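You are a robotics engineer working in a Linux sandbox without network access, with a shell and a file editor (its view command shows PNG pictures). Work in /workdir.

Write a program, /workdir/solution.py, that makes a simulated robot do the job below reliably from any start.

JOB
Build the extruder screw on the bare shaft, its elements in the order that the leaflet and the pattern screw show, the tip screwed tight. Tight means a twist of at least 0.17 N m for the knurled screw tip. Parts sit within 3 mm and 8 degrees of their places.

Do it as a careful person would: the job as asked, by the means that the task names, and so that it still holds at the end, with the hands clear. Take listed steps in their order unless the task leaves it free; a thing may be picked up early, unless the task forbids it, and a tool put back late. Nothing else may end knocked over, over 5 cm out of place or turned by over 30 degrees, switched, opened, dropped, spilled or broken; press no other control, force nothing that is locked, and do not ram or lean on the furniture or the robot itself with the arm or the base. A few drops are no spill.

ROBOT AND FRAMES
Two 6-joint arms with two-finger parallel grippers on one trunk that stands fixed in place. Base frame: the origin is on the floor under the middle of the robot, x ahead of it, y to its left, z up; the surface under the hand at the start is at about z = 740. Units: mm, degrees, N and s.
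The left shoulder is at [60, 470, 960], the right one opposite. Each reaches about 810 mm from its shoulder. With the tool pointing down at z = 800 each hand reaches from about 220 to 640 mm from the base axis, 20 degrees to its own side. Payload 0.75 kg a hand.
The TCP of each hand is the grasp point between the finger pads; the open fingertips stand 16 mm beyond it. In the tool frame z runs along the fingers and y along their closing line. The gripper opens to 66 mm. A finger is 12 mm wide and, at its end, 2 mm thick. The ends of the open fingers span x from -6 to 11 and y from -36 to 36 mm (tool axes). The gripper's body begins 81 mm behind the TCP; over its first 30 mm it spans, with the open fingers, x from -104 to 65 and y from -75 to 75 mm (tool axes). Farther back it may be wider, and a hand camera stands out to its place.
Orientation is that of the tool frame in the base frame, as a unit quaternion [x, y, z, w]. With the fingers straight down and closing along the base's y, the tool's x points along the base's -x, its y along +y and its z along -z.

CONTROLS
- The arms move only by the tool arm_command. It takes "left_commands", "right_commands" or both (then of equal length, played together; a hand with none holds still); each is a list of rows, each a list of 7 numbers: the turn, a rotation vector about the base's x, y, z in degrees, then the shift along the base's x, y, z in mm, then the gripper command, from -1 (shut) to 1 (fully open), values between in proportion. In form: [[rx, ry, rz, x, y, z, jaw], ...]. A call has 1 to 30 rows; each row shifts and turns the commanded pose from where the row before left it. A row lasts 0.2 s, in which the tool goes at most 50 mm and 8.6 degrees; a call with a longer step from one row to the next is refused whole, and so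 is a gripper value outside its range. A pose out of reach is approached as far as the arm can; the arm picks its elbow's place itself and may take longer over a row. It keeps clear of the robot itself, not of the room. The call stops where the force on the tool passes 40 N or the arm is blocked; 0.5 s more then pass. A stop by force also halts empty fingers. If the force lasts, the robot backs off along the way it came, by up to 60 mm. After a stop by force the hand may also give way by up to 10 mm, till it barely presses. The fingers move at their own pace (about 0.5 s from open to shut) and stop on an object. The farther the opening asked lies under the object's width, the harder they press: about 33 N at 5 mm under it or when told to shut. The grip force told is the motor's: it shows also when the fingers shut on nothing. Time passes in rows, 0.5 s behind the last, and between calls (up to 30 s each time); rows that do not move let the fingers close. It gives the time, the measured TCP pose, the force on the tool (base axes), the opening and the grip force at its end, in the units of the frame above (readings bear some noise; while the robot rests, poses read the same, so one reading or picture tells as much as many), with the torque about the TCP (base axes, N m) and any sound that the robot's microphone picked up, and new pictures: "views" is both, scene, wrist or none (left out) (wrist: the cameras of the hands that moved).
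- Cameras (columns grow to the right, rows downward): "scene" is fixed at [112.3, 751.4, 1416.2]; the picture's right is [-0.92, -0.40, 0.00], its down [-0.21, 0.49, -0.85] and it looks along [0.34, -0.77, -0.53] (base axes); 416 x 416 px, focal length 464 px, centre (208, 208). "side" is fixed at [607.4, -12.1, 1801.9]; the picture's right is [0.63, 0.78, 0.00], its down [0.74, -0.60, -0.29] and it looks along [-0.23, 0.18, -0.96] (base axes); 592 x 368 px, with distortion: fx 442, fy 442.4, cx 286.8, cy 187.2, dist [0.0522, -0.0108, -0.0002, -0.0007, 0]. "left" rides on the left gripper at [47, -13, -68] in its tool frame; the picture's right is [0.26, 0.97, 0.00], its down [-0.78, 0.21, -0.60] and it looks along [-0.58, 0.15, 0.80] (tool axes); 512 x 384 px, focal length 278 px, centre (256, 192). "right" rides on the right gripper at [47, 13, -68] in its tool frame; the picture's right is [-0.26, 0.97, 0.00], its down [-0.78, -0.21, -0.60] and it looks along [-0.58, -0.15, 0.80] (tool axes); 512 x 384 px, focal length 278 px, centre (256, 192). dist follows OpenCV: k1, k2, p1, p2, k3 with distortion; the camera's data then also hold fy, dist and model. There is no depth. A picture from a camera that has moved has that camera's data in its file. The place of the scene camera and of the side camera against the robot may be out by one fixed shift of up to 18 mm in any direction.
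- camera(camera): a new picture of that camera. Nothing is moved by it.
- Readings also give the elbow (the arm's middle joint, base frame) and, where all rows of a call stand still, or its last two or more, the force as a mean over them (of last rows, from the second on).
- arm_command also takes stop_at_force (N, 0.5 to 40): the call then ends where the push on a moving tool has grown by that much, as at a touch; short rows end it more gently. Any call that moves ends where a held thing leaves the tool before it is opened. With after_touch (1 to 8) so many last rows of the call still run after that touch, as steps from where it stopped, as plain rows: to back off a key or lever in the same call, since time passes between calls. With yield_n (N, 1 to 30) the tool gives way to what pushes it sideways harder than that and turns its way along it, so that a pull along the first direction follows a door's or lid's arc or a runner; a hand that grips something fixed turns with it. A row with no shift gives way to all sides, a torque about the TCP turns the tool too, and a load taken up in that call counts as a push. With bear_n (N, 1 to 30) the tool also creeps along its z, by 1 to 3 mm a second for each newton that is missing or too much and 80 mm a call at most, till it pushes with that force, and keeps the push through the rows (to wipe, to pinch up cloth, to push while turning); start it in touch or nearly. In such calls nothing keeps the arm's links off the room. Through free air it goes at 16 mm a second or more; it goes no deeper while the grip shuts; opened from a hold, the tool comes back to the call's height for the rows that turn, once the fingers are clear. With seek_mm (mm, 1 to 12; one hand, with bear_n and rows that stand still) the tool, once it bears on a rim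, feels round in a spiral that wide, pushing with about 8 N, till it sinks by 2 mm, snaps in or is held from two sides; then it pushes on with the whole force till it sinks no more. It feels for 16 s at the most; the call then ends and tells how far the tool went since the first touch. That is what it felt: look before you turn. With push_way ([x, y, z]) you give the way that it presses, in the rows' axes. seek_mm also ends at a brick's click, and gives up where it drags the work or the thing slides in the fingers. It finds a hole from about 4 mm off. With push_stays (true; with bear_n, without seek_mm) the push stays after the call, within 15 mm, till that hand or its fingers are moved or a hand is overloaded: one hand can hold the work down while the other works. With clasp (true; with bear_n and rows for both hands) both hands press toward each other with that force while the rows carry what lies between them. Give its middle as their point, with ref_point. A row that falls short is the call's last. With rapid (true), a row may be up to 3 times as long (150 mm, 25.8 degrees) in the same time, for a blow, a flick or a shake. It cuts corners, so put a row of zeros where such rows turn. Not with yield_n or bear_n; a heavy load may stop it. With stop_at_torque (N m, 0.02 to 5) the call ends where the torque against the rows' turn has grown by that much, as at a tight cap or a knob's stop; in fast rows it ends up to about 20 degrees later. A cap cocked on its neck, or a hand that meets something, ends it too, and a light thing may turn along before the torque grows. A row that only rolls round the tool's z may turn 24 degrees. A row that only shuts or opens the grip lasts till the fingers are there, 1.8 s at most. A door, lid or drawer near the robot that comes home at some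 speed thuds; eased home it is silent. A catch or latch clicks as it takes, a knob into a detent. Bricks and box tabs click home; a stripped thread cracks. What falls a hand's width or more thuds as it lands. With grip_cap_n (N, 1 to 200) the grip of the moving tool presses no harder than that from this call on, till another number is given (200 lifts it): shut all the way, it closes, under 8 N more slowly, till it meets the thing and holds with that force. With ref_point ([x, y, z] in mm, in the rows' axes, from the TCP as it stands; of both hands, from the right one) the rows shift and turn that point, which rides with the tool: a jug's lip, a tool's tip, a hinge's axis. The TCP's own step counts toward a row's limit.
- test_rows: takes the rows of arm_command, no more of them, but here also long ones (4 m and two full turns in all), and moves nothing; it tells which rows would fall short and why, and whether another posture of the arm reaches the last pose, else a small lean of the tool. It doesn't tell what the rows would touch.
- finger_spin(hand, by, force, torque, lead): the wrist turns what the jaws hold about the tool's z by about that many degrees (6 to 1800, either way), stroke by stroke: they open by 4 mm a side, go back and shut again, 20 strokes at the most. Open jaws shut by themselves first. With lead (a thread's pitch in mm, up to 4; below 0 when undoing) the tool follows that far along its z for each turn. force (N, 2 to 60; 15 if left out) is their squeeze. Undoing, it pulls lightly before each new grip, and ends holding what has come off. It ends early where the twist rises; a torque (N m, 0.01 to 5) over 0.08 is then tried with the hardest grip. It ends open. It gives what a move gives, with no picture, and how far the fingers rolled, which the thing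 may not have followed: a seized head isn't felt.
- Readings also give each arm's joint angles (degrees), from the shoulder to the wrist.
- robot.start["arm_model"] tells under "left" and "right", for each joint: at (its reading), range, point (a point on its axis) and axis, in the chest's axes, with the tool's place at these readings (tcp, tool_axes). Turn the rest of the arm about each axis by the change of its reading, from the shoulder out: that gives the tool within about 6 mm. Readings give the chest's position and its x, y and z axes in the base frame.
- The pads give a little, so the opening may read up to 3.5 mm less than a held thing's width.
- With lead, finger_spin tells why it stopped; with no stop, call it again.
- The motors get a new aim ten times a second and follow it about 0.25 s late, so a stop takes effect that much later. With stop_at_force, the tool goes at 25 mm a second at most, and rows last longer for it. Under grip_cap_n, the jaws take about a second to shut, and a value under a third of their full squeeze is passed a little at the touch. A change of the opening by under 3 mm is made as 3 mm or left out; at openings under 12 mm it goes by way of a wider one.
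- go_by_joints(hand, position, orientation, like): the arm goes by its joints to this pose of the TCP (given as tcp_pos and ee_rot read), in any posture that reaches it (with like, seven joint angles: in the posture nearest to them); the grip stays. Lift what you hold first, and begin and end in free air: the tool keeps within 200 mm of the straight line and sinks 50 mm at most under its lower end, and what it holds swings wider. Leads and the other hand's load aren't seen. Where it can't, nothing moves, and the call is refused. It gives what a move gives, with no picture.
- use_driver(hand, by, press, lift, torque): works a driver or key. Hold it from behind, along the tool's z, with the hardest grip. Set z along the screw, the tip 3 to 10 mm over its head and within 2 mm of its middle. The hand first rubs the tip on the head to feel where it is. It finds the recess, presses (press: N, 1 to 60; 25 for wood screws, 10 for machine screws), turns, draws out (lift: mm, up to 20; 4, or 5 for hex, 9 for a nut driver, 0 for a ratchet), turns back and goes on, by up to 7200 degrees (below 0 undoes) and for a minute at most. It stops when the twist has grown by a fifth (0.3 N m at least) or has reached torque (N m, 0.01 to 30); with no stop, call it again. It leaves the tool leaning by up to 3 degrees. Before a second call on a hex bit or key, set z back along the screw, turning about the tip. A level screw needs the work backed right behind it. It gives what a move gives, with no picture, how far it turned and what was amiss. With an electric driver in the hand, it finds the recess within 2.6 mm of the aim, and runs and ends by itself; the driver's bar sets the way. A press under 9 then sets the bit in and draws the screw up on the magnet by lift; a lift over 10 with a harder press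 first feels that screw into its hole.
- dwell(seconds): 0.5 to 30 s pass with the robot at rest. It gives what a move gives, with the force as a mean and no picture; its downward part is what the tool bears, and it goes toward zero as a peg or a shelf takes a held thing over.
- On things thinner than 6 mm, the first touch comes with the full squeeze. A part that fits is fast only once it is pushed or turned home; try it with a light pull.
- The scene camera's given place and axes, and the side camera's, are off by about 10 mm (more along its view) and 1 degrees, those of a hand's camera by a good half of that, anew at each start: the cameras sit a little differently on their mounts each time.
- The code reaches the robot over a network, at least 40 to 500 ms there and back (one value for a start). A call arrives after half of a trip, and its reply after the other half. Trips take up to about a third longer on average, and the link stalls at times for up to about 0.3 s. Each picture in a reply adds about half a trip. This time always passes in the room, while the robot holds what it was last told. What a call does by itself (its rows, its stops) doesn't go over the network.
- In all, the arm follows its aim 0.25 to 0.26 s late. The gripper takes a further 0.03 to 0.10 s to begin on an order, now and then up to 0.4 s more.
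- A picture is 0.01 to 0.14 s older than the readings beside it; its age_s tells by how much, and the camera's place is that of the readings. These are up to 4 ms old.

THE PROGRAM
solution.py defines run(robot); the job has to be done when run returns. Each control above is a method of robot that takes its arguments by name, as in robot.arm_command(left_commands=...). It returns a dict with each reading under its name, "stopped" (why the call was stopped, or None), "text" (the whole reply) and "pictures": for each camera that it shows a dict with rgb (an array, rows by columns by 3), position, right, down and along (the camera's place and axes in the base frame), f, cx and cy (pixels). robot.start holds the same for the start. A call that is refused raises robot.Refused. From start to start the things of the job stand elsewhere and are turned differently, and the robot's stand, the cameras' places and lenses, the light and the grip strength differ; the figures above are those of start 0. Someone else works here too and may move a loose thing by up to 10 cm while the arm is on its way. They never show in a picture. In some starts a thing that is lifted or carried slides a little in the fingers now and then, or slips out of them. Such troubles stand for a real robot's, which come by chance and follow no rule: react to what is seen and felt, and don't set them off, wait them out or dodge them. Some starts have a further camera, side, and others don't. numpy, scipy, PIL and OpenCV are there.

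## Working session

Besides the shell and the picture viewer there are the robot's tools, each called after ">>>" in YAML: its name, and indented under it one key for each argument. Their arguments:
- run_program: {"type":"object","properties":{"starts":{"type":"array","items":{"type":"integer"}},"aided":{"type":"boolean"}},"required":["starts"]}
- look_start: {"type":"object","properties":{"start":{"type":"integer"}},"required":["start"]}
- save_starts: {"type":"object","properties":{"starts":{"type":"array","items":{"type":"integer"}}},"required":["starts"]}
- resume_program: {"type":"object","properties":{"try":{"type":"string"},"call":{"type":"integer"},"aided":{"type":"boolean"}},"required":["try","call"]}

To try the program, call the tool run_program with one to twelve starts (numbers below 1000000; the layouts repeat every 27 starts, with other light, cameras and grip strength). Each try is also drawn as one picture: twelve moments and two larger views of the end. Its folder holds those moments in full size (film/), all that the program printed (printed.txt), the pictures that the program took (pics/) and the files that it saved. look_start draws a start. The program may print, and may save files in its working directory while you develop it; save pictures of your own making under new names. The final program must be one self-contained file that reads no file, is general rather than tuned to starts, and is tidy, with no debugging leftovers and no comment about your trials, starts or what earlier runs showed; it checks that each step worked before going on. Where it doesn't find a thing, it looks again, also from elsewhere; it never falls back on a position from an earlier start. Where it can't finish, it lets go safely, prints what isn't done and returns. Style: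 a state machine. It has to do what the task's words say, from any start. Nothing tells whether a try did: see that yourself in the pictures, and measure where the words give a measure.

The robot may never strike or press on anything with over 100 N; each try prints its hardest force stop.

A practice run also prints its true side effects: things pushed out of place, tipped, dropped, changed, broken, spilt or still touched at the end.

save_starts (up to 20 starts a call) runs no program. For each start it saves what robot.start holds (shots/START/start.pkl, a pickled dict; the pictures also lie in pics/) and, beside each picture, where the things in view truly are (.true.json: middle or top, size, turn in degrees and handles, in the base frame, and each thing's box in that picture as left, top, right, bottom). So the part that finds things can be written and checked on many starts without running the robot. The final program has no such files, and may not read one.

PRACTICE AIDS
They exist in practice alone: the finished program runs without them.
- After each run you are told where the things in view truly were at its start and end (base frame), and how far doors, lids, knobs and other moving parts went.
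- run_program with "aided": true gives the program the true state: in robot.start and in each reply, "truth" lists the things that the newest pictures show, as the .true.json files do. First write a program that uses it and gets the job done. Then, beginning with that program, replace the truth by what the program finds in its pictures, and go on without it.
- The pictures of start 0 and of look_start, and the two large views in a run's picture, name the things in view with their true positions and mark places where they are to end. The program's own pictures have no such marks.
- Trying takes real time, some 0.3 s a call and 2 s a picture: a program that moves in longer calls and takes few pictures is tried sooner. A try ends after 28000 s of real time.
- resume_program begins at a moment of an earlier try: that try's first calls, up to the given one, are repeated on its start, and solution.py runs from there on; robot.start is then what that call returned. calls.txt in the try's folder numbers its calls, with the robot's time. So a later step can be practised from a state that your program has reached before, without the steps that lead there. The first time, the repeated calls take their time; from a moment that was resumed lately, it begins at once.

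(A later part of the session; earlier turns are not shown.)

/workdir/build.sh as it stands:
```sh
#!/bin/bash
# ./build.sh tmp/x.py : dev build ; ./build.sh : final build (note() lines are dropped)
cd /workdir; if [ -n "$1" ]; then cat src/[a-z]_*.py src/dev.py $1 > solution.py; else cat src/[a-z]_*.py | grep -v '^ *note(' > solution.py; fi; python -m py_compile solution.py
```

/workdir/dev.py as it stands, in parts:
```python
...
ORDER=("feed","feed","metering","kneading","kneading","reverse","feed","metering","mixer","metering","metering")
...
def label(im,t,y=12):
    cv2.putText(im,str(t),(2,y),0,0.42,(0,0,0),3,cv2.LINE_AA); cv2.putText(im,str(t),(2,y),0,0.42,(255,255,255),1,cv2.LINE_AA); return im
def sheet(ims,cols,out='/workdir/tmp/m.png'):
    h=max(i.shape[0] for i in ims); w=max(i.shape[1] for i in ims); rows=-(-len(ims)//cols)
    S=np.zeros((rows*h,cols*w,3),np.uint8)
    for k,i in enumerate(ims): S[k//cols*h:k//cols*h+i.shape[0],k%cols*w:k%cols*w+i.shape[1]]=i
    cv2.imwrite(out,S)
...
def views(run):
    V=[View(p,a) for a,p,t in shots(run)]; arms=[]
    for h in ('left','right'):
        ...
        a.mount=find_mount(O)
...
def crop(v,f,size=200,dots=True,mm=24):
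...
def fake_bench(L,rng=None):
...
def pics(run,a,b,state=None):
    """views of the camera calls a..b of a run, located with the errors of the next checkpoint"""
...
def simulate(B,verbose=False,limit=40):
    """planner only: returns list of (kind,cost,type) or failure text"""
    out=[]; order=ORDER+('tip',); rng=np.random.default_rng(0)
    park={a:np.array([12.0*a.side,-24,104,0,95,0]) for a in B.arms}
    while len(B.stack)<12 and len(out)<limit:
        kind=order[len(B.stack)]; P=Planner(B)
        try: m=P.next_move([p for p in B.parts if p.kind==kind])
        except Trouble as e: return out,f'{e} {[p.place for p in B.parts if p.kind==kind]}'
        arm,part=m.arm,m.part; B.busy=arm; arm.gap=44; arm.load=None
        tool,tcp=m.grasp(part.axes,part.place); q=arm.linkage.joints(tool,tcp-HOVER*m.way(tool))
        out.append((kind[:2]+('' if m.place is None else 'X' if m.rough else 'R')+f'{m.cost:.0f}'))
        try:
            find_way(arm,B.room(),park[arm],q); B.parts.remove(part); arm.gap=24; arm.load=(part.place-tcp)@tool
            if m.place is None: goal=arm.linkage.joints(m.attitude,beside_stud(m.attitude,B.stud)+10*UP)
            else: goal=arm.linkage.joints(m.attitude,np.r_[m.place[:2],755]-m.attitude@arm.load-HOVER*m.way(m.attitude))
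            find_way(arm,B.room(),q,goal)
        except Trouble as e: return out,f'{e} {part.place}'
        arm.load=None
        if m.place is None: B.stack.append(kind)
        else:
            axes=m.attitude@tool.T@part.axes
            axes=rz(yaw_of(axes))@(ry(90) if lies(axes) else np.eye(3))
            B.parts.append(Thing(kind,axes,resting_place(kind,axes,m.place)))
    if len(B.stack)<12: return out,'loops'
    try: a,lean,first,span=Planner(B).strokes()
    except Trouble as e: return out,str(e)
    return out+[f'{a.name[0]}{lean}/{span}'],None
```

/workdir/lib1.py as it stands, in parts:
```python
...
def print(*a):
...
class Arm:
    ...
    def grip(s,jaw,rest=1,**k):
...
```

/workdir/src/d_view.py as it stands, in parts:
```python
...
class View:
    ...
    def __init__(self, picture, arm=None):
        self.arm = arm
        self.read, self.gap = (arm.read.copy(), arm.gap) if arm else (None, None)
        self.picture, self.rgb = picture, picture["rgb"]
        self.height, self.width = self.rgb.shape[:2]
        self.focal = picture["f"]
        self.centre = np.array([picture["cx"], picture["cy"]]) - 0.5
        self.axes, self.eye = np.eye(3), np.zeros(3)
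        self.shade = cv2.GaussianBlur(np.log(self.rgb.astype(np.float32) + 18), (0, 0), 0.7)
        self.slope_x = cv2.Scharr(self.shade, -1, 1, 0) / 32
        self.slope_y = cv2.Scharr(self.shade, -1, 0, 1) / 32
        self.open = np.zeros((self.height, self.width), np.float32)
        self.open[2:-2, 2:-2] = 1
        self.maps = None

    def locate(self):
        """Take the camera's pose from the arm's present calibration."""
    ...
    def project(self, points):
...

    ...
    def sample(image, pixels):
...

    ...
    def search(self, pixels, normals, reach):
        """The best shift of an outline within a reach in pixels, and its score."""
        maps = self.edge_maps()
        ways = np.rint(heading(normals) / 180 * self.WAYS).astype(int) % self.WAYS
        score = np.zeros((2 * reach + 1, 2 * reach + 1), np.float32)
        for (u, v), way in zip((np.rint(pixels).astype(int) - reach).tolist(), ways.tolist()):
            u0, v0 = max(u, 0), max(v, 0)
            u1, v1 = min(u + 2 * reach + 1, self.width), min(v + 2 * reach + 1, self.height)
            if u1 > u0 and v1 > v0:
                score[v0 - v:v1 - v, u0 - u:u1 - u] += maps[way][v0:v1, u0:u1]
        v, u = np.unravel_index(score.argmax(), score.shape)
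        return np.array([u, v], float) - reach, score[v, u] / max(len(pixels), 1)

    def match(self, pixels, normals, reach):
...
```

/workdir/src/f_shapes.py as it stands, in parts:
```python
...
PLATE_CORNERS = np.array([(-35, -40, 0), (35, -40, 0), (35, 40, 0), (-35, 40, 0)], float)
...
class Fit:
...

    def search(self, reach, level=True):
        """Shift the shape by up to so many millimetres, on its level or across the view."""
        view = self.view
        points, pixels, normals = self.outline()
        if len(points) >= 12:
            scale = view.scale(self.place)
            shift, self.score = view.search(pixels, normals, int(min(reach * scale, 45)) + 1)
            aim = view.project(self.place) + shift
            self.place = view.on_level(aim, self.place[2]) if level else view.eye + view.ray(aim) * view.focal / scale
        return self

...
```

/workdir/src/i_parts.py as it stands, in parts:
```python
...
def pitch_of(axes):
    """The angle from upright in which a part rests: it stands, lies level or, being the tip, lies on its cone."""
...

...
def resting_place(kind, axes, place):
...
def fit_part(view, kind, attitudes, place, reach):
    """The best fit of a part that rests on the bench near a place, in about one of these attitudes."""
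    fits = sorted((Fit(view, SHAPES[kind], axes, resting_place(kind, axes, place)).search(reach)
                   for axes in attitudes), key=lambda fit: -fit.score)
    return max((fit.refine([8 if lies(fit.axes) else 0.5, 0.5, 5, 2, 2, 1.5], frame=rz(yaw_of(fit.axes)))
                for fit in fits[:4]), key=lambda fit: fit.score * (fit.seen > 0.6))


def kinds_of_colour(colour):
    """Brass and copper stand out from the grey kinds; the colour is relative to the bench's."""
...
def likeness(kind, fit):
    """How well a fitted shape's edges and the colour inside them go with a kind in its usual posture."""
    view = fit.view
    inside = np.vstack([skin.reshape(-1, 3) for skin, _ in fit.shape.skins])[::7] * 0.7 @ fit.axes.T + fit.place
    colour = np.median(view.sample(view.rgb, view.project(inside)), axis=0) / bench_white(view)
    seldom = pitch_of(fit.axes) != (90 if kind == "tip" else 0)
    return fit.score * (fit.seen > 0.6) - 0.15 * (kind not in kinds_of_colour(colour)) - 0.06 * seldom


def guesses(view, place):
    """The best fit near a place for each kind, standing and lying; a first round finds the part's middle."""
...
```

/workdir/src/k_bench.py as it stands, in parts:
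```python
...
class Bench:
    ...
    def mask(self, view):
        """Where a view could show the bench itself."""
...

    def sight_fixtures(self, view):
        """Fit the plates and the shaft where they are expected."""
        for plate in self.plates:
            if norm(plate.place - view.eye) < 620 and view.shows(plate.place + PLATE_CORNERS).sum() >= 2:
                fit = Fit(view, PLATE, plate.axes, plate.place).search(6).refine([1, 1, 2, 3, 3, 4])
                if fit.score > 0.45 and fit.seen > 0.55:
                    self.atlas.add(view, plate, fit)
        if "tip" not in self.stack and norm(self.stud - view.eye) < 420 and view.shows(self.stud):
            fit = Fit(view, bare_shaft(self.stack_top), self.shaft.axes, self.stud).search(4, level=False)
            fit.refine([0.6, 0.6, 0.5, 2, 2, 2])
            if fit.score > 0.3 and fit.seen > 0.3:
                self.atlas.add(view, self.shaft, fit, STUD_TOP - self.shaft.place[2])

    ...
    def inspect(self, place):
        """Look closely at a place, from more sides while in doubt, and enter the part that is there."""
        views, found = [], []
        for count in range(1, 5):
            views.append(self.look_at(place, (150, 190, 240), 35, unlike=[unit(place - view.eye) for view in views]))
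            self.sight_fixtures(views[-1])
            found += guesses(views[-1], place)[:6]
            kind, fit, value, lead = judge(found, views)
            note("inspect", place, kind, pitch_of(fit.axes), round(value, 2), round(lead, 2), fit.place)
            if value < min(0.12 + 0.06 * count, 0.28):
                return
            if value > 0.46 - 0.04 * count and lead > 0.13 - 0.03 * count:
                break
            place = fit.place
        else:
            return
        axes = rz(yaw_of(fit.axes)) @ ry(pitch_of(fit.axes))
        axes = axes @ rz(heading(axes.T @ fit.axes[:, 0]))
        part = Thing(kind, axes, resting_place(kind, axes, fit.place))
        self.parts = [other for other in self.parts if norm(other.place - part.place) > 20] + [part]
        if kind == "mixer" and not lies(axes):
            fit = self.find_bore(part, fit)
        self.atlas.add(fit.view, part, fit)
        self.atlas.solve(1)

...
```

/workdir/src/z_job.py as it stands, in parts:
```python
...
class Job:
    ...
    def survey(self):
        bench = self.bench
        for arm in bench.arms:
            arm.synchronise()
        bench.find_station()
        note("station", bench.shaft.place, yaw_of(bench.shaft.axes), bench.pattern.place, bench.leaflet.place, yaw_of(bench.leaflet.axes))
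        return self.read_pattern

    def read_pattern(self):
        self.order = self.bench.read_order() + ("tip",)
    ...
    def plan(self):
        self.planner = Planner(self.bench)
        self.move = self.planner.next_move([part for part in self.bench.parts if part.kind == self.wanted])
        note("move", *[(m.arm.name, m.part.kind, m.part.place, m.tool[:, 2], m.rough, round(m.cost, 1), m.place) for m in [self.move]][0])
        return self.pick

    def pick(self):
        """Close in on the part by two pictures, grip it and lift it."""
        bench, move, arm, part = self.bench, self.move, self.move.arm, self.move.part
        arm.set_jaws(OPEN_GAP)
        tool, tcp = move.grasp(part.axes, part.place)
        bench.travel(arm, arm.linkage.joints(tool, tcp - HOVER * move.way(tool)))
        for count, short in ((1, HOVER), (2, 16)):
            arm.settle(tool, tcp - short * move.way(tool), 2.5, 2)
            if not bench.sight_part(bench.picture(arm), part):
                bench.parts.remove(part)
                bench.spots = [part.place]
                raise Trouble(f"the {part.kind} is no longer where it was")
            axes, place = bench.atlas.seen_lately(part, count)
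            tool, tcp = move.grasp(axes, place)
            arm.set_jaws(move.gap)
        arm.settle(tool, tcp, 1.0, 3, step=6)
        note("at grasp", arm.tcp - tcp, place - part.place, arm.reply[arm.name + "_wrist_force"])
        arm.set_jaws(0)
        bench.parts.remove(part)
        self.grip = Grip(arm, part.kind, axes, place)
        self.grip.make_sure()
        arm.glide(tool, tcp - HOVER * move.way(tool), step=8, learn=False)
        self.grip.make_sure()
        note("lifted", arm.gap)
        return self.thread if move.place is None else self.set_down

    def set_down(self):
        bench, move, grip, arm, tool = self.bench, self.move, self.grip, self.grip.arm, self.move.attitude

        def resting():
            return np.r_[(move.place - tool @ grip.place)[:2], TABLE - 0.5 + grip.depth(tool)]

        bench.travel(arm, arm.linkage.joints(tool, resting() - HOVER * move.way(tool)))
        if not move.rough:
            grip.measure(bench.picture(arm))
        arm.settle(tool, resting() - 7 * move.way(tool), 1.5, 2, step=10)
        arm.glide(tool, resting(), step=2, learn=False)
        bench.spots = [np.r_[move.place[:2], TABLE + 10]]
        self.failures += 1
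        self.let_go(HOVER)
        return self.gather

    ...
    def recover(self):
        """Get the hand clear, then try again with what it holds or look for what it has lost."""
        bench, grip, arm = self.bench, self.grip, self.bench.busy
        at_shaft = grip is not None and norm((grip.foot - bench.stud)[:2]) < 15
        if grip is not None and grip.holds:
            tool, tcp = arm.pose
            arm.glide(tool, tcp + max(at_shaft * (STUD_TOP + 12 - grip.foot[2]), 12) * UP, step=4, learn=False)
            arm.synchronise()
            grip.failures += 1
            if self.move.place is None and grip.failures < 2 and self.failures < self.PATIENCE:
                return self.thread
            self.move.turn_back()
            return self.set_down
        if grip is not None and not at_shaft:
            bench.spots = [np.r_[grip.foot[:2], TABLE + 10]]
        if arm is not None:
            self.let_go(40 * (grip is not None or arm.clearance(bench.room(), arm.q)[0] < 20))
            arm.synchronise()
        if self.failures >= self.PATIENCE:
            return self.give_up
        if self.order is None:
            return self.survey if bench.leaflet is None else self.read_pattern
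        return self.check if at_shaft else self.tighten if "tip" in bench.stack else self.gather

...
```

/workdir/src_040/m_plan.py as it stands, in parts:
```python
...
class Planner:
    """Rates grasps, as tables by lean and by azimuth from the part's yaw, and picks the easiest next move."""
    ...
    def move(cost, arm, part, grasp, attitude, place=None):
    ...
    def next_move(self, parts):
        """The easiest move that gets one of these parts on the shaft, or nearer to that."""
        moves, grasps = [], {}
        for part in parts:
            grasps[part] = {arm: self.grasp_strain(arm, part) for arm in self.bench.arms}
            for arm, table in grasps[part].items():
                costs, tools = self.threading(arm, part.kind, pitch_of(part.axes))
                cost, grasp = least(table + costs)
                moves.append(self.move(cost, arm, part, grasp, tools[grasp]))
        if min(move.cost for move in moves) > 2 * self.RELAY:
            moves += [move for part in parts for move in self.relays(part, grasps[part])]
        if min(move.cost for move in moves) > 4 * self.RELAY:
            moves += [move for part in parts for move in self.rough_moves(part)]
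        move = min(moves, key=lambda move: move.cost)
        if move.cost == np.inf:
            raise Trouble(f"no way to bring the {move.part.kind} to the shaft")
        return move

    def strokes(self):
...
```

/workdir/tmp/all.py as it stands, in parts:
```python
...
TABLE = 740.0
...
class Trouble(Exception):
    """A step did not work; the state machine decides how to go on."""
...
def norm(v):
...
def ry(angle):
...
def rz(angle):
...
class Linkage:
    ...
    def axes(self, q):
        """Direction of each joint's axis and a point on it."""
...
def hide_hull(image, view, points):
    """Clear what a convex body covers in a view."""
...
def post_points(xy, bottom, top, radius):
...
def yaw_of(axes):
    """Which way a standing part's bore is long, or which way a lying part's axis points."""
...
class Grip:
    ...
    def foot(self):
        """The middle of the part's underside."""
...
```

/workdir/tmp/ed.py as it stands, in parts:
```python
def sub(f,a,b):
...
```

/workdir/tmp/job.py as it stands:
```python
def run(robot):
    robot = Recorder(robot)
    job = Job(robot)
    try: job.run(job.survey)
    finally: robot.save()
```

```bash
cd /workdir/tmp; cat > e.py <<'E'
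from ed import *
sub('d_view.py','''        self.open[2:-2, 2:-2] = 1
        self.maps = None
''','''        self.open[2:-2, 2:-2] = 1
        self.vacant = np.ones((self.height, self.width), np.uint8)
        self.maps = None
''')
sub('d_view.py','''        """The best shift of an outline within a reach in pixels, and its score."""''','''        """All shifts of an outline within a reach in pixels, and their scores."""''')
sub('d_view.py','''        v, u = np.unravel_index(score.argmax(), score.shape)
        return np.array([u, v], float) - reach, score[v, u] / max(len(pixels), 1)
''','''        return np.indices(score.shape)[::-1].reshape(2, -1).T - reach, score.ravel() / len(pixels)
''')
sub('f_shapes.py','''    def search(self, reach, level=True):
        """Shift the shape by up to so many millimetres, on its level or across the view."""''','''    def search(self, reach, level=True, mask=None):
        """Shift the shape by up to so many millimetres, on its level or across the view, its middle within a mask."""''')
sub('f_shapes.py','''            shift, self.score = view.search(pixels, normals, int(min(reach * scale, 45)) + 1)
            aim = view.project(self.place) + shift
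''','''            shifts, scores = view.search(pixels, normals, int(min(reach * scale, 45)) + 1)
            aims = view.project(self.place) + shifts
            scores = scores if mask is None else scores - 1 + view.sample(mask, aims)
            aim, self.score = aims[scores.argmax()], scores.max()
''')
sub('i_parts.py','''resting_place(kind, axes, place)).search(reach)
''','''resting_place(kind, axes, place)).search(reach, mask=view.vacant)
''')
sub('i_parts.py','''    return fit.score * (fit.seen > 0.6) - 0.15 * (kind not in kinds_of_colour(colour)) - 0.06 * seldom
''','''    possible = fit.seen > 0.6 and view.sample(view.vacant, view.project(fit.place)) > 0
    return fit.score * possible - 0.15 * (kind not in kinds_of_colour(colour)) - 0.06 * seldom
''')
sub('k_bench.py','''    def sight_fixtures(self, view):''','''    def hide_fixtures(self, view):
        """Keep the screws and the plates, with their labels, from being taken for loose parts."""
        for plate in self.plates:
            top = self.stack_top if plate is self.shaft else TABLE + 256
            hide_hull(view.open, view, post_points(plate.place, TABLE + 20, top, 14.5))
            hide_hull(view.vacant, view, PLATE_CORNERS * 1.15 @ plate.axes.T + plate.place)
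        view.maps = None

    def sight_fixtures(self, view):''')
sub('k_bench.py','''            self.sight_fixtures(views[-1])
            found +=''','''            self.sight_fixtures(views[-1])
            self.hide_fixtures(views[-1])
            found +=''')
sub('z_job.py','bench.spots = [part.place]','bench.spots.append(part.place)')
sub('z_job.py','bench.spots = [np.r_[move.place[:2], TABLE + 10]]','bench.spots.append(np.r_[move.place[:2], TABLE + 10])')
sub('z_job.py','bench.spots = [np.r_[grip.foot[:2], TABLE + 10]]','bench.spots.append(np.r_[grip.foot[:2], TABLE + 10])')
sub('z_job.py','''        self.planner = Planner(self.bench)
        self.move = self.planner.next_move([part for part in self.bench.parts if part.kind == self.wanted])
''','''        bench = self.bench
        parts = [part for part in bench.parts if part.kind == self.wanted]
        self.planner = Planner(bench)
        self.move = self.planner.next_move(parts)
        if self.move is None:
            bench.parts = [part for part in bench.parts if part not in parts]
            raise Trouble(f"no way to bring the {self.wanted} to the shaft")
''')
sub('m_plan.py','''        """The easiest move that gets one of these parts on the shaft, or nearer to that."""''','''        """The easiest move that gets one of these parts on the shaft, or nearer to that; None if there is none."""''')
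sub('m_plan.py','''        if move.cost == np.inf:
            raise Trouble(f"no way to bring the {move.part.kind} to the shaft")
        return move
''','''        return move if move.cost < np.inf else None
''')
E
python e.py; cd ..; sed -i "s/        try: m=P.next_move(\[p for p in B.parts if p.kind==kind\])/        m=P.next_move([p for p in B.parts if p.kind==kind])/; s/        except Trouble as e: return out,f'{e} {\[p.place for p in B.parts if p.kind==kind\]}'/        if m is None: return out,f'no way {[p.place for p in B.parts if p.kind==kind]}'/" dev.py
cat > tmp/k.py <<'E'
from dev import *
ims=[]
for run,a,b,P in (('041_start58',71,75,[510,-196,750]),('041_start58',538,550,[535.8,-186,751]),('041_start61',413,422,[438.9,-32.5,750]),('041_start61',651,655,[457.6,-26.9,750])):
    job,V=pics(run,a,b)
    for v in V:
        job.bench.hide_fixtures(v); t=time.time()
        G=guesses(v,np.array(P,float)); k,f=G[0]; print(run,v.n,[(k,pitch_of(f.axes),round(float(likeness(k,f)),2)) for k,f in G[:3]],f.place,round(time.time()-t,1))
        ims.append(label(crop(v,f,300,mm=55),f'{run} {k} {likeness(k,f):.2f}'))
sheet(ims,4)
E
./py tmp/k.py
```

```text
041_start58 73 [('tip', 90, 0.48), ('feed', 0, 0.26), ('metering', 0, 0.26)] [ 517.45 -202.19  752.86] 2.2
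041_start58 542 [('tip', 90, 0.52), ('metering', 90, 0.33), ('feed', 90, 0.3)] [ 517.79 -200.94  752.64] 2.3
041_start58 546 [('tip', 90, 0.4), ('metering', 0, 0.29), ('metering', 90, 0.29)] [ 516.63 -200.19  752.36] 2.3
041_start58 550 [('tip', 90, 0.58), ('tip', 112, 0.29), ('feed', 90, 0.26)] [ 517.79 -200.94  752.63] 2.2
041_start61 415 [('metering', 90, 0.27), ('metering', 0, 0.22), ('feed', 0, 0.19)] [437.95 -32.46 752.54] 2.0
041_start61 418 [('tip', 90, 0.19), ('mixer', 90, 0.16), ('feed', 90, 0.16)] [436.13  -2.68 752.03] 2.3
041_start61 422 [('tip', 112, 0.19), ('metering', 0, 0.13), ('feed', 0, 0.13)] [435.7  -19.7  750.86] 2.3
041_start61 655 [('tip', 90, 0.2), ('metering', 90, 0.14), ('feed', 90, 0.13)] [443.5   -9.76 751.91] 2.4
```

View /workdir/tmp/m.png

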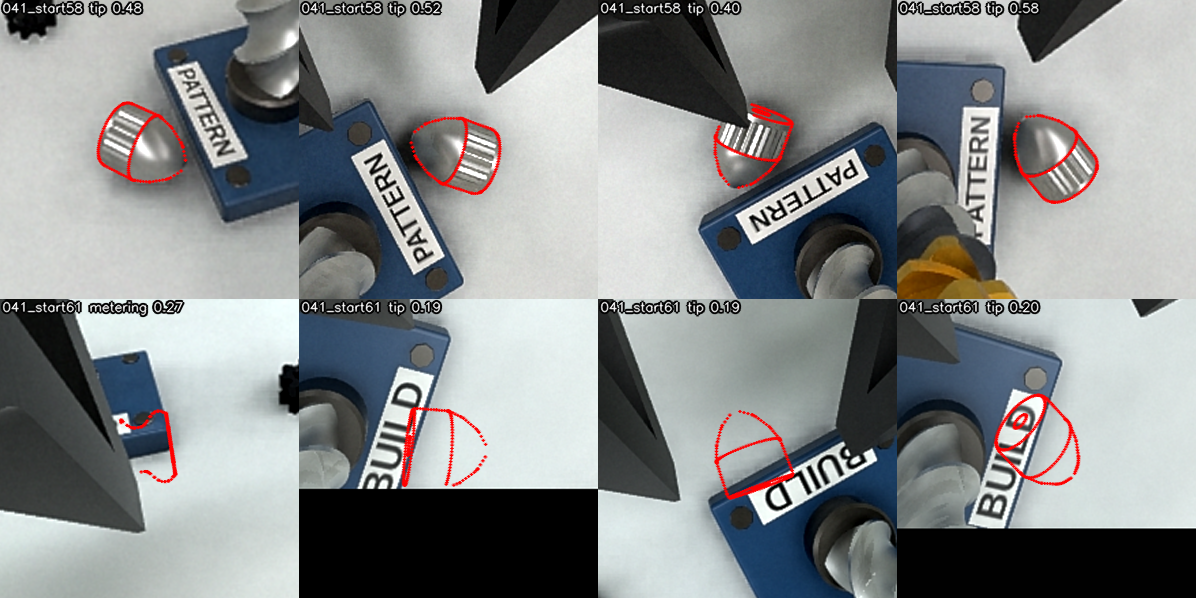

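```bash
cd /workdir; cat > tmp/mc.py <<'E'
from dev import *
seed=int(sys.argv[1]); rng=np.random.default_rng(seed); order=ORDER+('tip',); t0=time.time(); n=bad=0
while time.time()-t0<float(sys.argv[2]):
    L=int(rng.integers(27)); B=fake_bench(L); k=int(rng.integers(12))
    for kind in order[:k]:
        c=[p for p in B.parts if p.kind==kind]; B.parts.remove(c[rng.integers(len(c))]); B.stack.append(kind)
    kind=order[k]; c=[p for p in B.parts if p.kind==kind]; part=c[rng.integers(len(c))]
    for _ in range(100):
        place=part.place+rz(rng.uniform(0,360))[:,0]*rng.uniform(10,100)
        if place[0]>195 and all(norm((o.place-place)[:2])>26 for o in B.parts if o is not part) and all((np.abs((place-p.place)@p.axes)[:2]>[48,53]).any() for p in B.plates) and ((place-B.leaflet.place)@B.leaflet.axes)[0]<-14: break
    pitch=rng.choice([0,90,112],p=[.1,.6,.3]) if kind=='tip' else rng.choice([0,90])
    part.axes=rz(rng.uniform(0,360))@ry(pitch); part.place=resting_place(kind,part.axes,place)
    B.busy=B.arms[0]; m=Planner(B).next_move([part]); n+=1
    if m is None:
        bad+=1; near=sorted(norm((o.place-part.place)[:2]) for o in B.parts if o is not part)[:2]
        B.parts=[part]; m2=Planner(B).next_move([part])
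        print(L,k,kind,pitch,part.place[:2],round(yaw_of(part.axes)),'near',np.array(near),'plates',[((part.place-p.place)@p.axes)[:2].round() for p in B.plates],'leaf',((part.place-B.leaflet.place)@B.leaflet.axes)[:2].round(),'alone:',m2 and round(m2.cost),flush=True)
print(n,bad)
E
./py tmp/mc.py 1 500 > tmp/o1.txt & sleep 2; ./py tmp/mc.py 2 500 > tmp/o2.txt; wait; cat tmp/o1.txt tmp/o2.txt
```

```text
24 10 metering 0 [639.29   0.81] 72 near [405.93] plates [array([199.,   1.]), array([ 19., 141.])] leaf [ -56. -129.] alone: None
24 2 metering 0 [650.83  31.83] 148 near [191.33 195.66] plates [array([211.,  32.]), array([ 31., 172.])] leaf [-44. -98.] alone: None
625 2
24 7 metering 90 [668.98 -46.29] 24 near [174.62 373.61] plates [array([229., -46.]), array([49., 94.])] leaf [ -26. -176.] alone: None
6 6 feed 90 [601.82 -61.18] -15 near [ 26.92 204.51] plates [array([112., -61.]), array([-68.,  79.])] leaf [-143. -191.] alone: 26
19 10 metering 0 [649.88  26.68] 161 near [373.89] plates [array([160.,  27.]), array([-20., 167.])] leaf [ -95. -103.] alone: None
23 4 kneading 0 [677.79  22.64] -47 near [190.11 195.98] plates [array([ 238., -127.]), array([58., 13.])] leaf [ -17. -257.] alone: None
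559 4
```

```bash
cd /workdir; ./build.sh; python tmp/lint.py; ./build.sh tmp/job.py
```

```text
unread attrs set()
undefined set()
2162 lines
```

>>> run_program:
  starts: [58,61,57,59,60,62,63,65,66,67,70,71]
  aided: true

```text
start 58: the program ran to its end; ended at 2069 s after 954 calls; force stops 0; side effects: none; picture: runs/042_start58/film.png
truly, at the start (base frame, mm): feed element middle [230.0, 60.0, 752.0], turned -110.0 degrees; feed element middle [332.0, -186.0, 752.0], turned 97.0 degrees; metering element middle [201.0, -53.0, 748.0], turned -52.0 degrees; kneading block middle [308.0, 16.0, 750.0], turned 36.0 degrees; kneading block middle [370.0, 53.0, 750.0], turned -160.0 degrees; reverse element middle [474.0, 68.0, 746.0], turned -152.0 degrees; feed element middle [292.0, -124.0, 752.0], turned 145.0 degrees; metering element middle [258.0, 184.0, 748.0], turned 142.0 degrees; toothed mixer middle [487.0, -100.0, 747.0], turned 153.0 degrees; metering element middle [415.0, 139.0, 748.0], turned -109.0 degrees; metering element middle [330.0, 136.0, 748.0], turned 26.0 degrees; knurled screw tip middle [518.0, -200.0, 752.0], turned -42.0 degrees
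truly, at the end (base frame, mm): feed element middle [390.0, -50.0, 892.0], turned 91.0 degrees; feed element middle [390.0, -50.0, 800.0], turned -90.0 degrees; metering element middle [390.0, -50.0, 820.0], turned -90.0 degrees; kneading block middle [390.0, -50.0, 838.0], turned 90.0 degrees; kneading block middle [390.0, -50.0, 858.0], turned -89.0 degrees; reverse element middle [390.0, -50.0, 874.0], turned -90.0 degrees; feed element middle [390.0, -50.0, 776.0], turned -90.0 degrees; metering element middle [390.0, -50.0, 958.0], turned -91.0 degrees; toothed mixer middle [390.0, -50.0, 927.0], turned 90.0 degrees; metering element middle [390.0, -50.0, 942.0], turned -91.0 degrees; metering element middle [390.0, -50.0, 912.0], turned 90.0 degrees; knurled screw tip middle [390.0, -50.0, 980.0], turned 129.0 degrees
pick: the kneading is no longer where it was
The screw is built and its tip is tight.

start 61: the program ran to its end; ended at 2007 s after 948 calls; force stops 0; side effects: none; picture: runs/042_start61/film.png
truly, at the start (base frame, mm): feed element middle [547.0, 371.0, 752.0], turned -70.0 degrees; feed element middle [579.0, 163.0, 752.0], turned 24.0 degrees; metering element middle [344.0, -67.0, 748.0], turned 99.0 degrees; kneading block middle [361.0, 43.0, 750.0], turned 147.0 degrees; kneading block middle [358.0, -268.0, 750.0], turned -158.0 degrees; reverse element middle [587.0, -82.0, 746.0], turned 13.0 degrees; feed element middle [508.0, -277.0, 752.0], turned 66.0 degrees; metering element middle [655.0, 251.0, 748.0], turned -73.0 degrees; toothed mixer middle [471.0, -104.0, 747.0], turned -99.0 degrees; metering element middle [408.0, -39.0, 748.0], turned -108.0 degrees; metering element middle [500.0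, 192.0, 748.0], turned 111.0 degrees; knurled screw tip middle [441.0, 216.0, 752.0], turned 127.0 degrees
truly, at the end (base frame, mm): feed element middle [490.0, 0.0, 776.0], turned -90.0 degrees; feed element middle [490.0, 0.0, 800.0], turned 92.0 degrees; metering element middle [490.0, 0.0, 820.0], turned 90.0 degrees; reverse element middle [490.0, 0.0, 874.0], turned 91.0 degrees; feed element middle [490.0, 0.0, 892.0], turned 91.0 degrees; metering element middle [490.0, 0.0, 942.0], turned -90.0 degrees; toothed mixer middle [490.0, 0.0, 927.0], turned -90.0 degrees; metering element middle [490.0, 0.0, 912.0], turned -87.0 degrees; metering element middle [490.0, 0.0, 958.0], turned 89.0 degrees; knurled screw tip middle [490.0, 0.0, 980.0], turned 50.0 degrees
pick: the metering is no longer where it was
The screw is built and its tip is tight.

start 57: the program ran to its end; ended at 2273 s after 914 calls; force stops 0; side effects: none; picture: runs/042_start57/film.png
truly, at the start (base frame, mm): feed element middle [451.0, 380.0, 752.0], turned 131.0 degrees; feed element middle [415.0, -135.0, 752.0], turned -124.0 degrees; metering element middle [312.0, -5.0, 748.0], turned -63.0 degrees; kneading block middle [555.0, 121.0, 750.0], turned -153.0 degrees; kneading block middle [291.0, 132.0, 750.0], turned -179.0 degrees; reverse element middle [417.0, 150.0, 746.0], turned -179.0 degrees; feed element middle [293.0, -88.0, 752.0], turned 81.0 degrees; metering element middle [338.0, 201.0, 748.0], turned 60.0 degrees; toothed mixer middle [505.0, 79.0, 747.0], turned -99.0 degrees; metering element middle [392.0, -55.0, 748.0], turned -60.0 degrees; metering element middle [422.0, 303.0, 748.0], turned 25.0 degrees; knurled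 screw tip middle [402.0, -204.0, 752.0], turned 24.0 degrees
truly, at the end (base frame, mm): feed element middle [390.0, 50.0, 776.0], turned -90.0 degrees; feed element middle [390.0, 50.0, 892.0], turned -89.0 degrees; metering element middle [390.0, 50.0, 942.0], turned -91.0 degrees; kneading block middle [390.0, 50.0, 858.0], turned -90.0 degrees; kneading block middle [390.0, 50.0, 838.0], turned 90.0 degrees; reverse element middle [390.0, 50.0, 874.0], turned -90.0 degrees; feed element middle [390.0, 50.0, 800.0], turned 90.0 degrees; metering element middle [390.0, 50.0, 912.0], turned -89.0 degrees; toothed mixer middle [390.0, 50.0, 927.0], turned -88.0 degrees; metering element middle [390.0, 50.0, 958.0], turned -90.0 degrees; metering element middle [390.0, 50.0, 820.0], turned 90.0 degrees; knurled screw tip middle [390.0, 50.0, 980.0], turned 43.0 degrees
The screw is built and its tip is tight.

start 59: the program ran to its end; ended at 2194 s after 1023 calls; force stops 0; side effects: none; picture: runs/042_start59/film.png
truly, at the start (base frame, mm): feed element middle [386.0, 31.0, 752.0], turned 3.0 degrees; feed element middle [511.0, -57.0, 752.0], turned -14.0 degrees; metering element middle [458.0, 200.0, 748.0], turned 147.0 degrees; kneading block middle [341.0, 19.0, 750.0], turned 85.0 degrees; kneading block middle [442.0, -12.0, 750.0], turned -109.0 degrees; reverse element middle [335.0, 122.0, 746.0], turned -15.0 degrees; feed element middle [508.0, -3.0, 752.0], turned 178.0 degrees; metering element middle [397.0, 311.0, 748.0], turned -8.0 degrees; toothed mixer middle [262.0, 169.0, 747.0], turned -14.0 degrees; metering element middle [318.0, 299.0, 748.0], turned -22.0 degrees; metering element middle [422.0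, 407.0, 748.0], turned 35.0 degrees; knurled screw tip middle [444.0, -89.0, 752.0], turned -53.0 degrees
truly, at the end (base frame, mm): feed element middle [440.0, 100.0, 776.0], turned -90.0 degrees; feed element middle [440.0, 100.0, 892.0], turned -90.0 degrees; metering element middle [440.0, 100.0, 958.0], turned -89.0 degrees; kneading block middle [440.0, 100.0, 838.0], turned 90.0 degrees; kneading block middle [440.0, 100.0, 858.0], turned -90.0 degrees; reverse element middle [440.0, 100.0, 874.0], turned -90.0 degrees; feed element middle [440.0, 100.0, 800.0], turned 90.0 degrees; metering element middle [440.0, 100.0, 820.0], turned 90.0 degrees; toothed mixer middle [440.0, 100.0, 927.0], turned 90.0 degrees; metering element middle [440.0, 100.0, 942.0], turned 90.0 degrees; metering element middle [440.0, 100.0, 912.0], turned 89.0 degrees; knurled screw tip middle [440.0, 100.0, 980.0], turned 174.0 degrees
thread: the tip's thread doesn't take
thread: the tip's thread doesn't take
The screw is built and its tip is tight.

start 60: the simulator could not run this start; take another

start 62: the program ran to its end; ended at 2360 s after 938 calls; force stops 0; side effects: none; picture: runs/042_start62/film.png
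truly, at the start (base frame, mm): feed element middle [500.0, -112.0, 752.0], turned 77.0 degrees; feed element middle [472.0, -287.0, 752.0], turned -137.0 degrees; metering element middle [404.0, -370.0, 748.0], turned -107.0 degrees; kneading block middle [285.0, 136.0, 750.0], turned 138.0 degrees; kneading block middle [264.0, -18.0, 750.0], turned -29.0 degrees; reverse element middle [417.0, -12.0, 746.0], turned 83.0 degrees; feed element middle [317.0, -323.0, 752.0], turned -108.0 degrees; metering element middle [315.0, -154.0, 748.0], turned 147.0 degrees; toothed mixer middle [265.0, -375.0, 747.0], turned -101.0 degrees; metering element middle [518.0, 1.0, 748.0], turned -21.0 degrees; metering element middle [237.0, -159.0, 748.0], turned -143.0 degrees; knurled screw tip middle [327.0, -36.0, 752.0], turned -131.0 degrees
truly, at the end (base frame, mm): feed element middle [390.0, -100.0, 800.0], turned 90.0 degrees; feed element middle [390.0, -100.0, 892.0], turned -89.0 degrees; metering element middle [390.0, -100.0, 820.0], turned 91.0 degrees; kneading block middle [390.0, -100.0, 858.0], turned 90.0 degrees; kneading block middle [390.0, -100.0, 838.0], turned -90.0 degrees; reverse element middle [390.0, -100.0, 874.0], turned 90.0 degrees; feed element middle [390.0, -100.0, 776.0], turned 90.0 degrees; metering element middle [390.0, -100.0, 942.0], turned -90.0 degrees; toothed mixer middle [390.0, -100.0, 927.0], turned 90.0 degrees; metering element middle [390.0, -100.0, 958.0], turned -89.0 degrees; metering element middle [390.0, -100.0, 912.0], turned 91.0 degrees; knurled screw tip middle [390.0, -100.0, 980.0], turned -39.0 degrees
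The screw is built and its tip is tight.

start 63: the simulator could not run this start; take another

start 65: the program ran to its end; ended at 2316 s after 996 calls; force stops 0; side effects: none; picture: runs/042_start65/film.png
truly, at the start (base frame, mm): feed element middle [439.0, 187.0, 752.0], turned 67.0 degrees; feed element middle [336.0, -102.0, 752.0], turned -11.0 degrees; metering element middle [238.0, -87.0, 748.0], turned -137.0 degrees; kneading block middle [419.0, 275.0, 750.0], turned 124.0 degrees; kneading block middle [246.0, -244.0, 750.0], turned 117.0 degrees; reverse element middle [462.0, 42.0, 746.0], turned -166.0 degrees; feed element middle [331.0, -246.0, 752.0], turned 143.0 degrees; metering element middle [196.0, 29.0, 748.0], turned -130.0 degrees; toothed mixer middle [399.0, -172.0, 747.0], turned 111.0 degrees; metering element middle [342.0, 149.0, 748.0], turned 30.0 degrees; metering element middle [487.0, -81.0, 748.0], turned -145.0 degrees; knurled screw tip middle [546.0, 131.0, 752.0], turned -91.0 degrees
truly, at the end (base frame, mm): feed element middle [390.0, 0.0, 892.0], turned 91.0 degrees; feed element middle [390.0, 0.0, 800.0], turned -90.0 degrees; metering element middle [390.0, 0.0, 942.0], turned 90.0 degrees; kneading block middle [390.0, 0.0, 858.0], turned -90.0 degrees; kneading block middle [390.0, 0.0, 838.0], turned 91.0 degrees; reverse element middle [390.0, 0.0, 874.0], turned -90.0 degrees; feed element middle [390.0, 0.0, 776.0], turned 90.0 degrees; metering element middle [390.0, 0.0, 958.0], turned 90.0 degrees; toothed mixer middle [390.0, 0.0, 927.0], turned 88.0 degrees; metering element middle [390.0, 0.0, 912.0], turned 90.0 degrees; metering element middle [390.0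, 0.0, 820.0], turned -89.0 degrees; knurled screw tip middle [390.0, 0.0, 980.0], turned -73.0 degrees
pick: the metering is no longer where it was
tighten: the tip is not seated
The screw is built and its tip is tight.

start 66: the program ran to its end; ended at 2287 s after 961 calls; force stops 0; side effects: none; picture: runs/042_start66/film.png
truly, at the start (base frame, mm): feed element middle [344.0, -209.0, 752.0], turned 1.0 degrees; feed element middle [456.0, 69.0, 752.0], turned 17.0 degrees; metering element middle [378.0, 120.0, 748.0], turned -6.0 degrees; kneading block middle [307.0, -129.0, 750.0], turned 171.0 degrees; kneading block middle [264.0, 114.0, 750.0], turned -155.0 degrees; reverse element middle [417.0, 252.0, 746.0], turned 36.0 degrees; feed element middle [414.0, -60.0, 752.0], turned -73.0 degrees; metering element middle [335.0, 169.0, 748.0], turned 17.0 degrees; toothed mixer middle [345.0, 72.0, 747.0], turned 104.0 degrees; metering element middle [268.0, 176.0, 748.0], turned -37.0 degrees; metering element middle [275.0, 39.0, 748.0], turned -93.0 degrees; knurled screw tip middle [225.0, -43.0, 752.0], turned -158.0 degrees
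truly, at the end (base frame, mm): feed element middle [340.0, 0.0, 776.0], turned -90.0 degrees; feed element middle [340.0, 0.0, 892.0], turned 90.0 degrees; metering element middle [340.0, 0.0, 942.0], turned -91.0 degrees; kneading block middle [340.0, 0.0, 858.0], turned -90.0 degrees; kneading block middle [340.0, 0.0, 838.0], turned -90.0 degrees; reverse element middle [340.0, 0.0, 874.0], turned -90.0 degrees; feed element middle [340.0, 0.0, 800.0], turned -90.0 degrees; metering element middle [340.0, 0.0, 820.0], turned 90.0 degrees; toothed mixer middle [340.0, 0.0, 927.0], turned 90.0 degrees; metering element middle [340.0, 0.0, 912.0], turned 90.0 degrees; metering element middle [340.0, 0.0, 958.0], turned -91.0 degrees; knurled screw tip middle [340.0, 0.0, 980.0], turned -4.0 degrees
The screw is built and its tip is tight.

start 67: the program ran to its end; ended at 2237 s after 1038 calls; force stops 0; side effects: none; picture: runs/042_start67/film.png
truly, at the start (base frame, mm): feed element middle [548.0, -66.0, 752.0], turned -4.0 degrees; feed element middle [258.0, -75.0, 752.0], turned -70.0 degrees; metering element middle [311.0, -116.0, 748.0], turned -177.0 degrees; kneading block middle [379.0, 355.0, 750.0], turned -155.0 degrees; kneading block middle [350.0, 154.0, 750.0], turned -13.0 degrees; reverse element middle [618.0, 196.0, 746.0], turned -52.0 degrees; feed element middle [459.0, -203.0, 752.0], turned 85.0 degrees; metering element middle [428.0, 209.0, 748.0], turned 159.0 degrees; toothed mixer middle [468.0, -49.0, 747.0], turned -142.0 degrees; metering element middle [290.0, 280.0, 748.0], turned 10.0 degrees; metering element middle [304.0, -21.0, 748.0], turned 64.0 degrees; knurled screw tip middle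 [561.0, 166.0, 752.0], turned -98.0 degrees
truly, at the end (base frame, mm): feed element middle [440.0, 100.0, 892.0], turned -91.0 degrees; feed element middle [440.0, 100.0, 776.0], turned -91.0 degrees; metering element middle [440.0, 100.0, 958.0], turned -89.0 degrees; kneading block middle [440.0, 100.0, 858.0], turned -91.0 degrees; kneading block middle [440.0, 100.0, 838.0], turned -90.0 degrees; reverse element middle [440.0, 100.0, 874.0], turned -90.0 degrees; feed element middle [440.0, 100.0, 800.0], turned 89.0 degrees; metering element middle [440.0, 100.0, 820.0], turned -90.0 degrees; toothed mixer middle [440.0, 100.0, 927.0], turned -90.0 degrees; metering element middle [440.0, 100.0, 912.0], turned -92.0 degrees; metering element middle [440.0, 100.0, 942.0], turned 89.0 degrees; knurled screw tip middle [440.0, 100.0, 980.0], turned -33.0 degrees
pick: the feed is no longer where it was
tighten: the tip is not seated
The screw is built and its tip is tight.

start 70: the simulator could not run this start; take another

start 71: the simulator could not run this start; take another
```

```bash
cd /workdir; ls -d runs/042*; ls runs/042_start60 runs/042_start70 2>&1 | head; for s in 65 67; do echo == $s; awk '/STATE tighten/{p=1} p' runs/042_start$s/out.txt | grep -v "^hold\|^miss" | cut -c1-200 | tail -22; done
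```

```text
runs/042_start57
runs/042_start58
runs/042_start59
runs/042_start60
runs/042_start61
runs/042_start62
runs/042_start63
runs/042_start65
runs/042_start66
runs/042_start67
runs/042_start70
runs/042_start71
runs/042_start60:
out.txt
pics
printed.txt
solution.py
states

runs/042_start70:
out.txt
pics
== 65
stroke [23. 23. 23. 23. 23. 23. 23. 23. 23. 23.] False [ 0.05 -1.59  1.28] [([390.0, 0.0, 981.0], 0, 140.0)]
stroke [22.8 22.8 22.8 22.8 22.8 22.8 22.8 22.8 22.6 22.6] False [-0.05 -0.24 -0.  ] [([390.0, 0.0, 981.0], 0, 50.0)]
stroke [23. 23. 23. 23. 23. 23. 23. 23. 23. 23.] False [0.28 0.87 0.89] [([390.0, 0.0, 981.0], 0, -44.0)]
stroke [22.8 22.8 22.8 22.8 22.8 22.8 22.8 22.8 22.8 22.8] False [ 0.04 -0.88  0.09] [([390.0, 0.0, 981.0], 0, -134.0)]
stroke [22.8 22.8 22.8 22.8 22.8 22.8 22.8 22.8 22.8 22.8] False [ 0.29 -0.3   0.78] [([390.0, 0.0, 980.0], 0, 133.0)]
stroke [23. 23. 23. 23. 23. 23. 23. 23. 23. 23.] False [ 0.1  -0.22  0.89] [([390.0, 0.0, 980.0], 0, 45.0)]
stroke [22.8 22.8 22.8 22.8 22.8 22.8 22.8 22.8 22.8 22.8] False [-0.07  0.76 -0.39] [([390.0, 0.0, 980.0], 0, -47.0)]
stroke [23.  23.  23.  22.8 22.6 23. ] True [ 0.17 -0.2   1.47] [([390.0, 0.0, 980.0], 0, -73.0)]
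stroke [22.4 22.8] True [ 0.19 -0.06  0.68] [([390.0, 0.0, 980.0], 0, -73.0)]
stroke [22.4 22.8] True [-0.4   0.12  1.37] [([390.0, 0.0, 980.0], 0, -73.0)]
sight tip 0.57 0.27 [384.42  -0.64 980.46] [385.23  -0.53 956.46] 1.5 [([390.0, 0.0, 980.0], 0, -73.0)]
TROUBLE the tip is not seated
STATE recover 965 138
STATE tighten 968 138
strokes left 45 [  0 -10 -20 -30 -40 -50 -60 -70 -80 -90]
sight tip 0.56 0.31 [384.95   0.2  980.74] [384.74  -0.4  957.54] 0.69 [([390.0, 0.0, 980.0], 0, -73.0)]
sight tip 0.64 0.28 [384.53  -0.39 980.31] [385.01  -0.49 957.69] 0.11 [([390.0, 0.0, 980.0], 0, -73.0)]
stroke [22.4 22.8] True [-1.02  0.23 -0.04] [([390.0, 0.0, 980.0], 0, -73.0)]
stroke [22.4 22.8] True [-0.92  0.42  0.77] [([390.0, 0.0, 980.0], 0, -73.0)]
stroke [22.4 22.8] True [-1.01  0.5  -0.74] [([390.0, 0.0, 980.0], 0, -73.0)]
sight tip 0.6 0.29 [384.23  -0.48 980.31] [384.63  -0.51 957.79] 0.02 [([390.0, 0.0, 980.0], 0, -73.0)]
STATE finish 994 138
== 67
stroke [22.8 22.8 22.8 22.8 22.8 22.8 22.8 22.8 22.8 22.8] False [-0.1  -0.15  0.1 ] [([440.0, 100.0, 981.0], 0, -166.0)]
stroke [23. 23. 23. 23. 23. 23. 23. 23. 23. 23.] False [-0.19 -1.44  0.3 ] [([440.0, 100.0, 981.0], 0, 102.0)]
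stroke [22.8 22.8 22.8 22.8 22.8 22.8 22.8 22.8 22.8 22.8] False [-0.19 -1.75  1.3 ] [([440.0, 100.0, 981.0], 0, 12.0)]
stroke [23. 23. 23. 23. 23. 23. 23. 23. 23. 23.] False [-0.19 -0.25  0.7 ] [([440.0, 100.0, 981.0], 0, -79.0)]
stroke [22.8 22.8 22.8 22.8 22.8 22.8 22.8 22.8 22.8 22.8] False [-0.1  -0.45  0.6 ] [([440.0, 100.0, 980.0], 0, -169.0)]
stroke [22.8 22.8 22.8 22.8 22.8 22.8 22.8 22.8 22.8 22.8] False [-0.2  -0.95 -0.8 ] [([440.0, 100.0, 980.0], 0, 96.0)]
stroke [23. 23. 23. 23. 23. 23. 23. 23. 23. 23.] False [ 0.01 -0.54  0.5 ] [([440.0, 100.0, 980.0], 0, 7.0)]
stroke [22.6 22.6 22.6 22.6 22.8 23.3] True [-0.5   0.15  0.64] [([440.0, 100.0, 980.0], 0, -33.0)]
stroke [22.8 23.  23.  22.8 22.8 23.3] True [ 0.01 -0.24  0.34] [([440.0, 100.0, 980.0], 0, -33.0)]
stroke [22.6 23. ] True [-0.61 -0.09 -0.87] [([440.0, 100.0, 980.0], 0, -33.0)]
sight tip 0.54 0.3 [438.21 101.14 980.73] [439.55 101.44 957.18] 1.06 [([440.0, 100.0, 980.0], 0, -33.0)]
TROUBLE the tip is not seated
STATE recover 1002 150
STATE tighten 1005 150
strokes left 35 [  0 -10 -20 -30 -40 -50 -60 -70 -80 -90]
sight tip 0.49 0.31 [439.07 101.77 980.84] [438.94 100.67 957.31] 1.03 [([440.0, 100.0, 980.0], 0, -33.0)]
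sight tip 0.54 0.31 [437.91 100.94 980.76] [439.46 101.2  957.1 ] 1.15 [([440.0, 100.0, 980.0], 0, -33.0)]
stroke [22.6 23. ] True [ 0.71  0.67 -0.1 ] [([440.0, 100.0, 980.0], 0, -33.0)]
stroke [22.8 23.  23.  22.8 22.8 23.3] True [ 0.82  0.92 -0.28] [([440.0, 100.0, 980.0], 0, -33.0)]
stroke [22.8 23.  23.  22.8 22.8 23.3] True [ 0.03  1.63 -0.48] [([440.0, 100.0, 980.0], 0, -33.0)]
sight tip 0.56 0.29 [437.73 100.94 980.88] [438.84 101.17 957.54] 0.83 [([440.0, 100.0, 980.0], 0, -33.0)]
STATE finish 1037 150
```

```bash
cd /workdir; for s in 60 63 70 71; do echo == $s; ls -la --time-style=full-iso runs/042_start$s | awk '{print $5,$7,$9}' | tr '\n' ';'; echo; cat runs/042_start$s/printed.txt | tail -3; grep -c STATE runs/042_start$s/out.txt; tail -4 runs/042_start$s/out.txt | cut -c1-170; done; ls -la --time-style=full-iso runs/042_start6[1257]/log.pkl; free -m
```

```text
== 60
  ;4096 07:43:33.166811950 .;4096 07:43:33.046811944 ..;4096 07:44:26.438814497 .link;17 07:43:33.169773295 out.txt;4096 07:44:26.424227780 pics;0 07:43:32.522811919 printed.txt;109243 07:43:32.232268958 solution.py;4096 07:43:33.110811947 states;
1
STATE survey 0 1
== 63
  ;4096 07:43:32.139912480 .;4096 07:43:33.046811944 ..;4096 07:45:34.266817739 .link;17 07:43:32.143107095 out.txt;4096 07:45:34.260975515 pics;0 07:43:31.562699290 printed.txt;109243 07:43:31.280652750 solution.py;4096 07:43:32.082811898 states;
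1
STATE survey 0 1
== 70
  ;4096 07:43:03.826810547 .;4096 07:43:33.046811944 ..;4096 07:46:09.142819406 .link;667 07:46:05.926819253 out.txt;4096 07:46:09.140042178 pics;0 07:43:02.738425349 printed.txt;109243 07:43:02.400820736 solution.py;4096 07:44:57.630815988 states;
4
STATE gather 71 22
inspect [ 400. -102.  750.] feed 0 0.59 0.23 [ 399.99 -102.53  752.74]
inspect [ 318. -182.  750.] tip 90 0.59 0.25 [ 313.81 -190.52  753.43]
inspect [ 258. -242.  750.] feed 0 0.53 0.2 [ 261.9  -236.    752.58]
== 71
  ;4096 07:43:03.994810555 .;4096 07:43:33.046811944 ..;4096 07:46:21.746820009 .link;604 07:46:19.358819895 out.txt;4096 07:46:21.732416253 pics;0 07:43:02.962482583 printed.txt;109243 07:43:02.666061981 solution.py;4096 07:45:33.890817721 states;
4
STATE scan 72 22
STATE gather 72 22
inspect [ 436. -272.  750.] kneading 0 0.56 0.18 [ 435.68 -273.05  750.72]
inspect [ 472. -222.  750.] metering 0 0.6 0.21 [ 471.8  -224.93  748.47]
-rw-r--r-- 1 agent agent 67592101 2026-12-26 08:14:02.250899392 +0000 runs/042_start61/log.pkl
-rw-r--r-- 1 agent agent 68750738 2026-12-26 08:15:41.550904139 +0000 runs/042_start62/log.pkl
-rw-r--r-- 1 agent agent 74859917 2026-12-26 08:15:46.418904371 +0000 runs/042_start65/log.pkl
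-rw-r--r-- 1 agent agent 75629370 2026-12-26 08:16:09.598905480 +0000 runs/042_start67/log.pkl
               total        used        free      shared  buff/cache   available
Mem:            3984         384        3060          13         779        3600
Swap:              0           0           0
```

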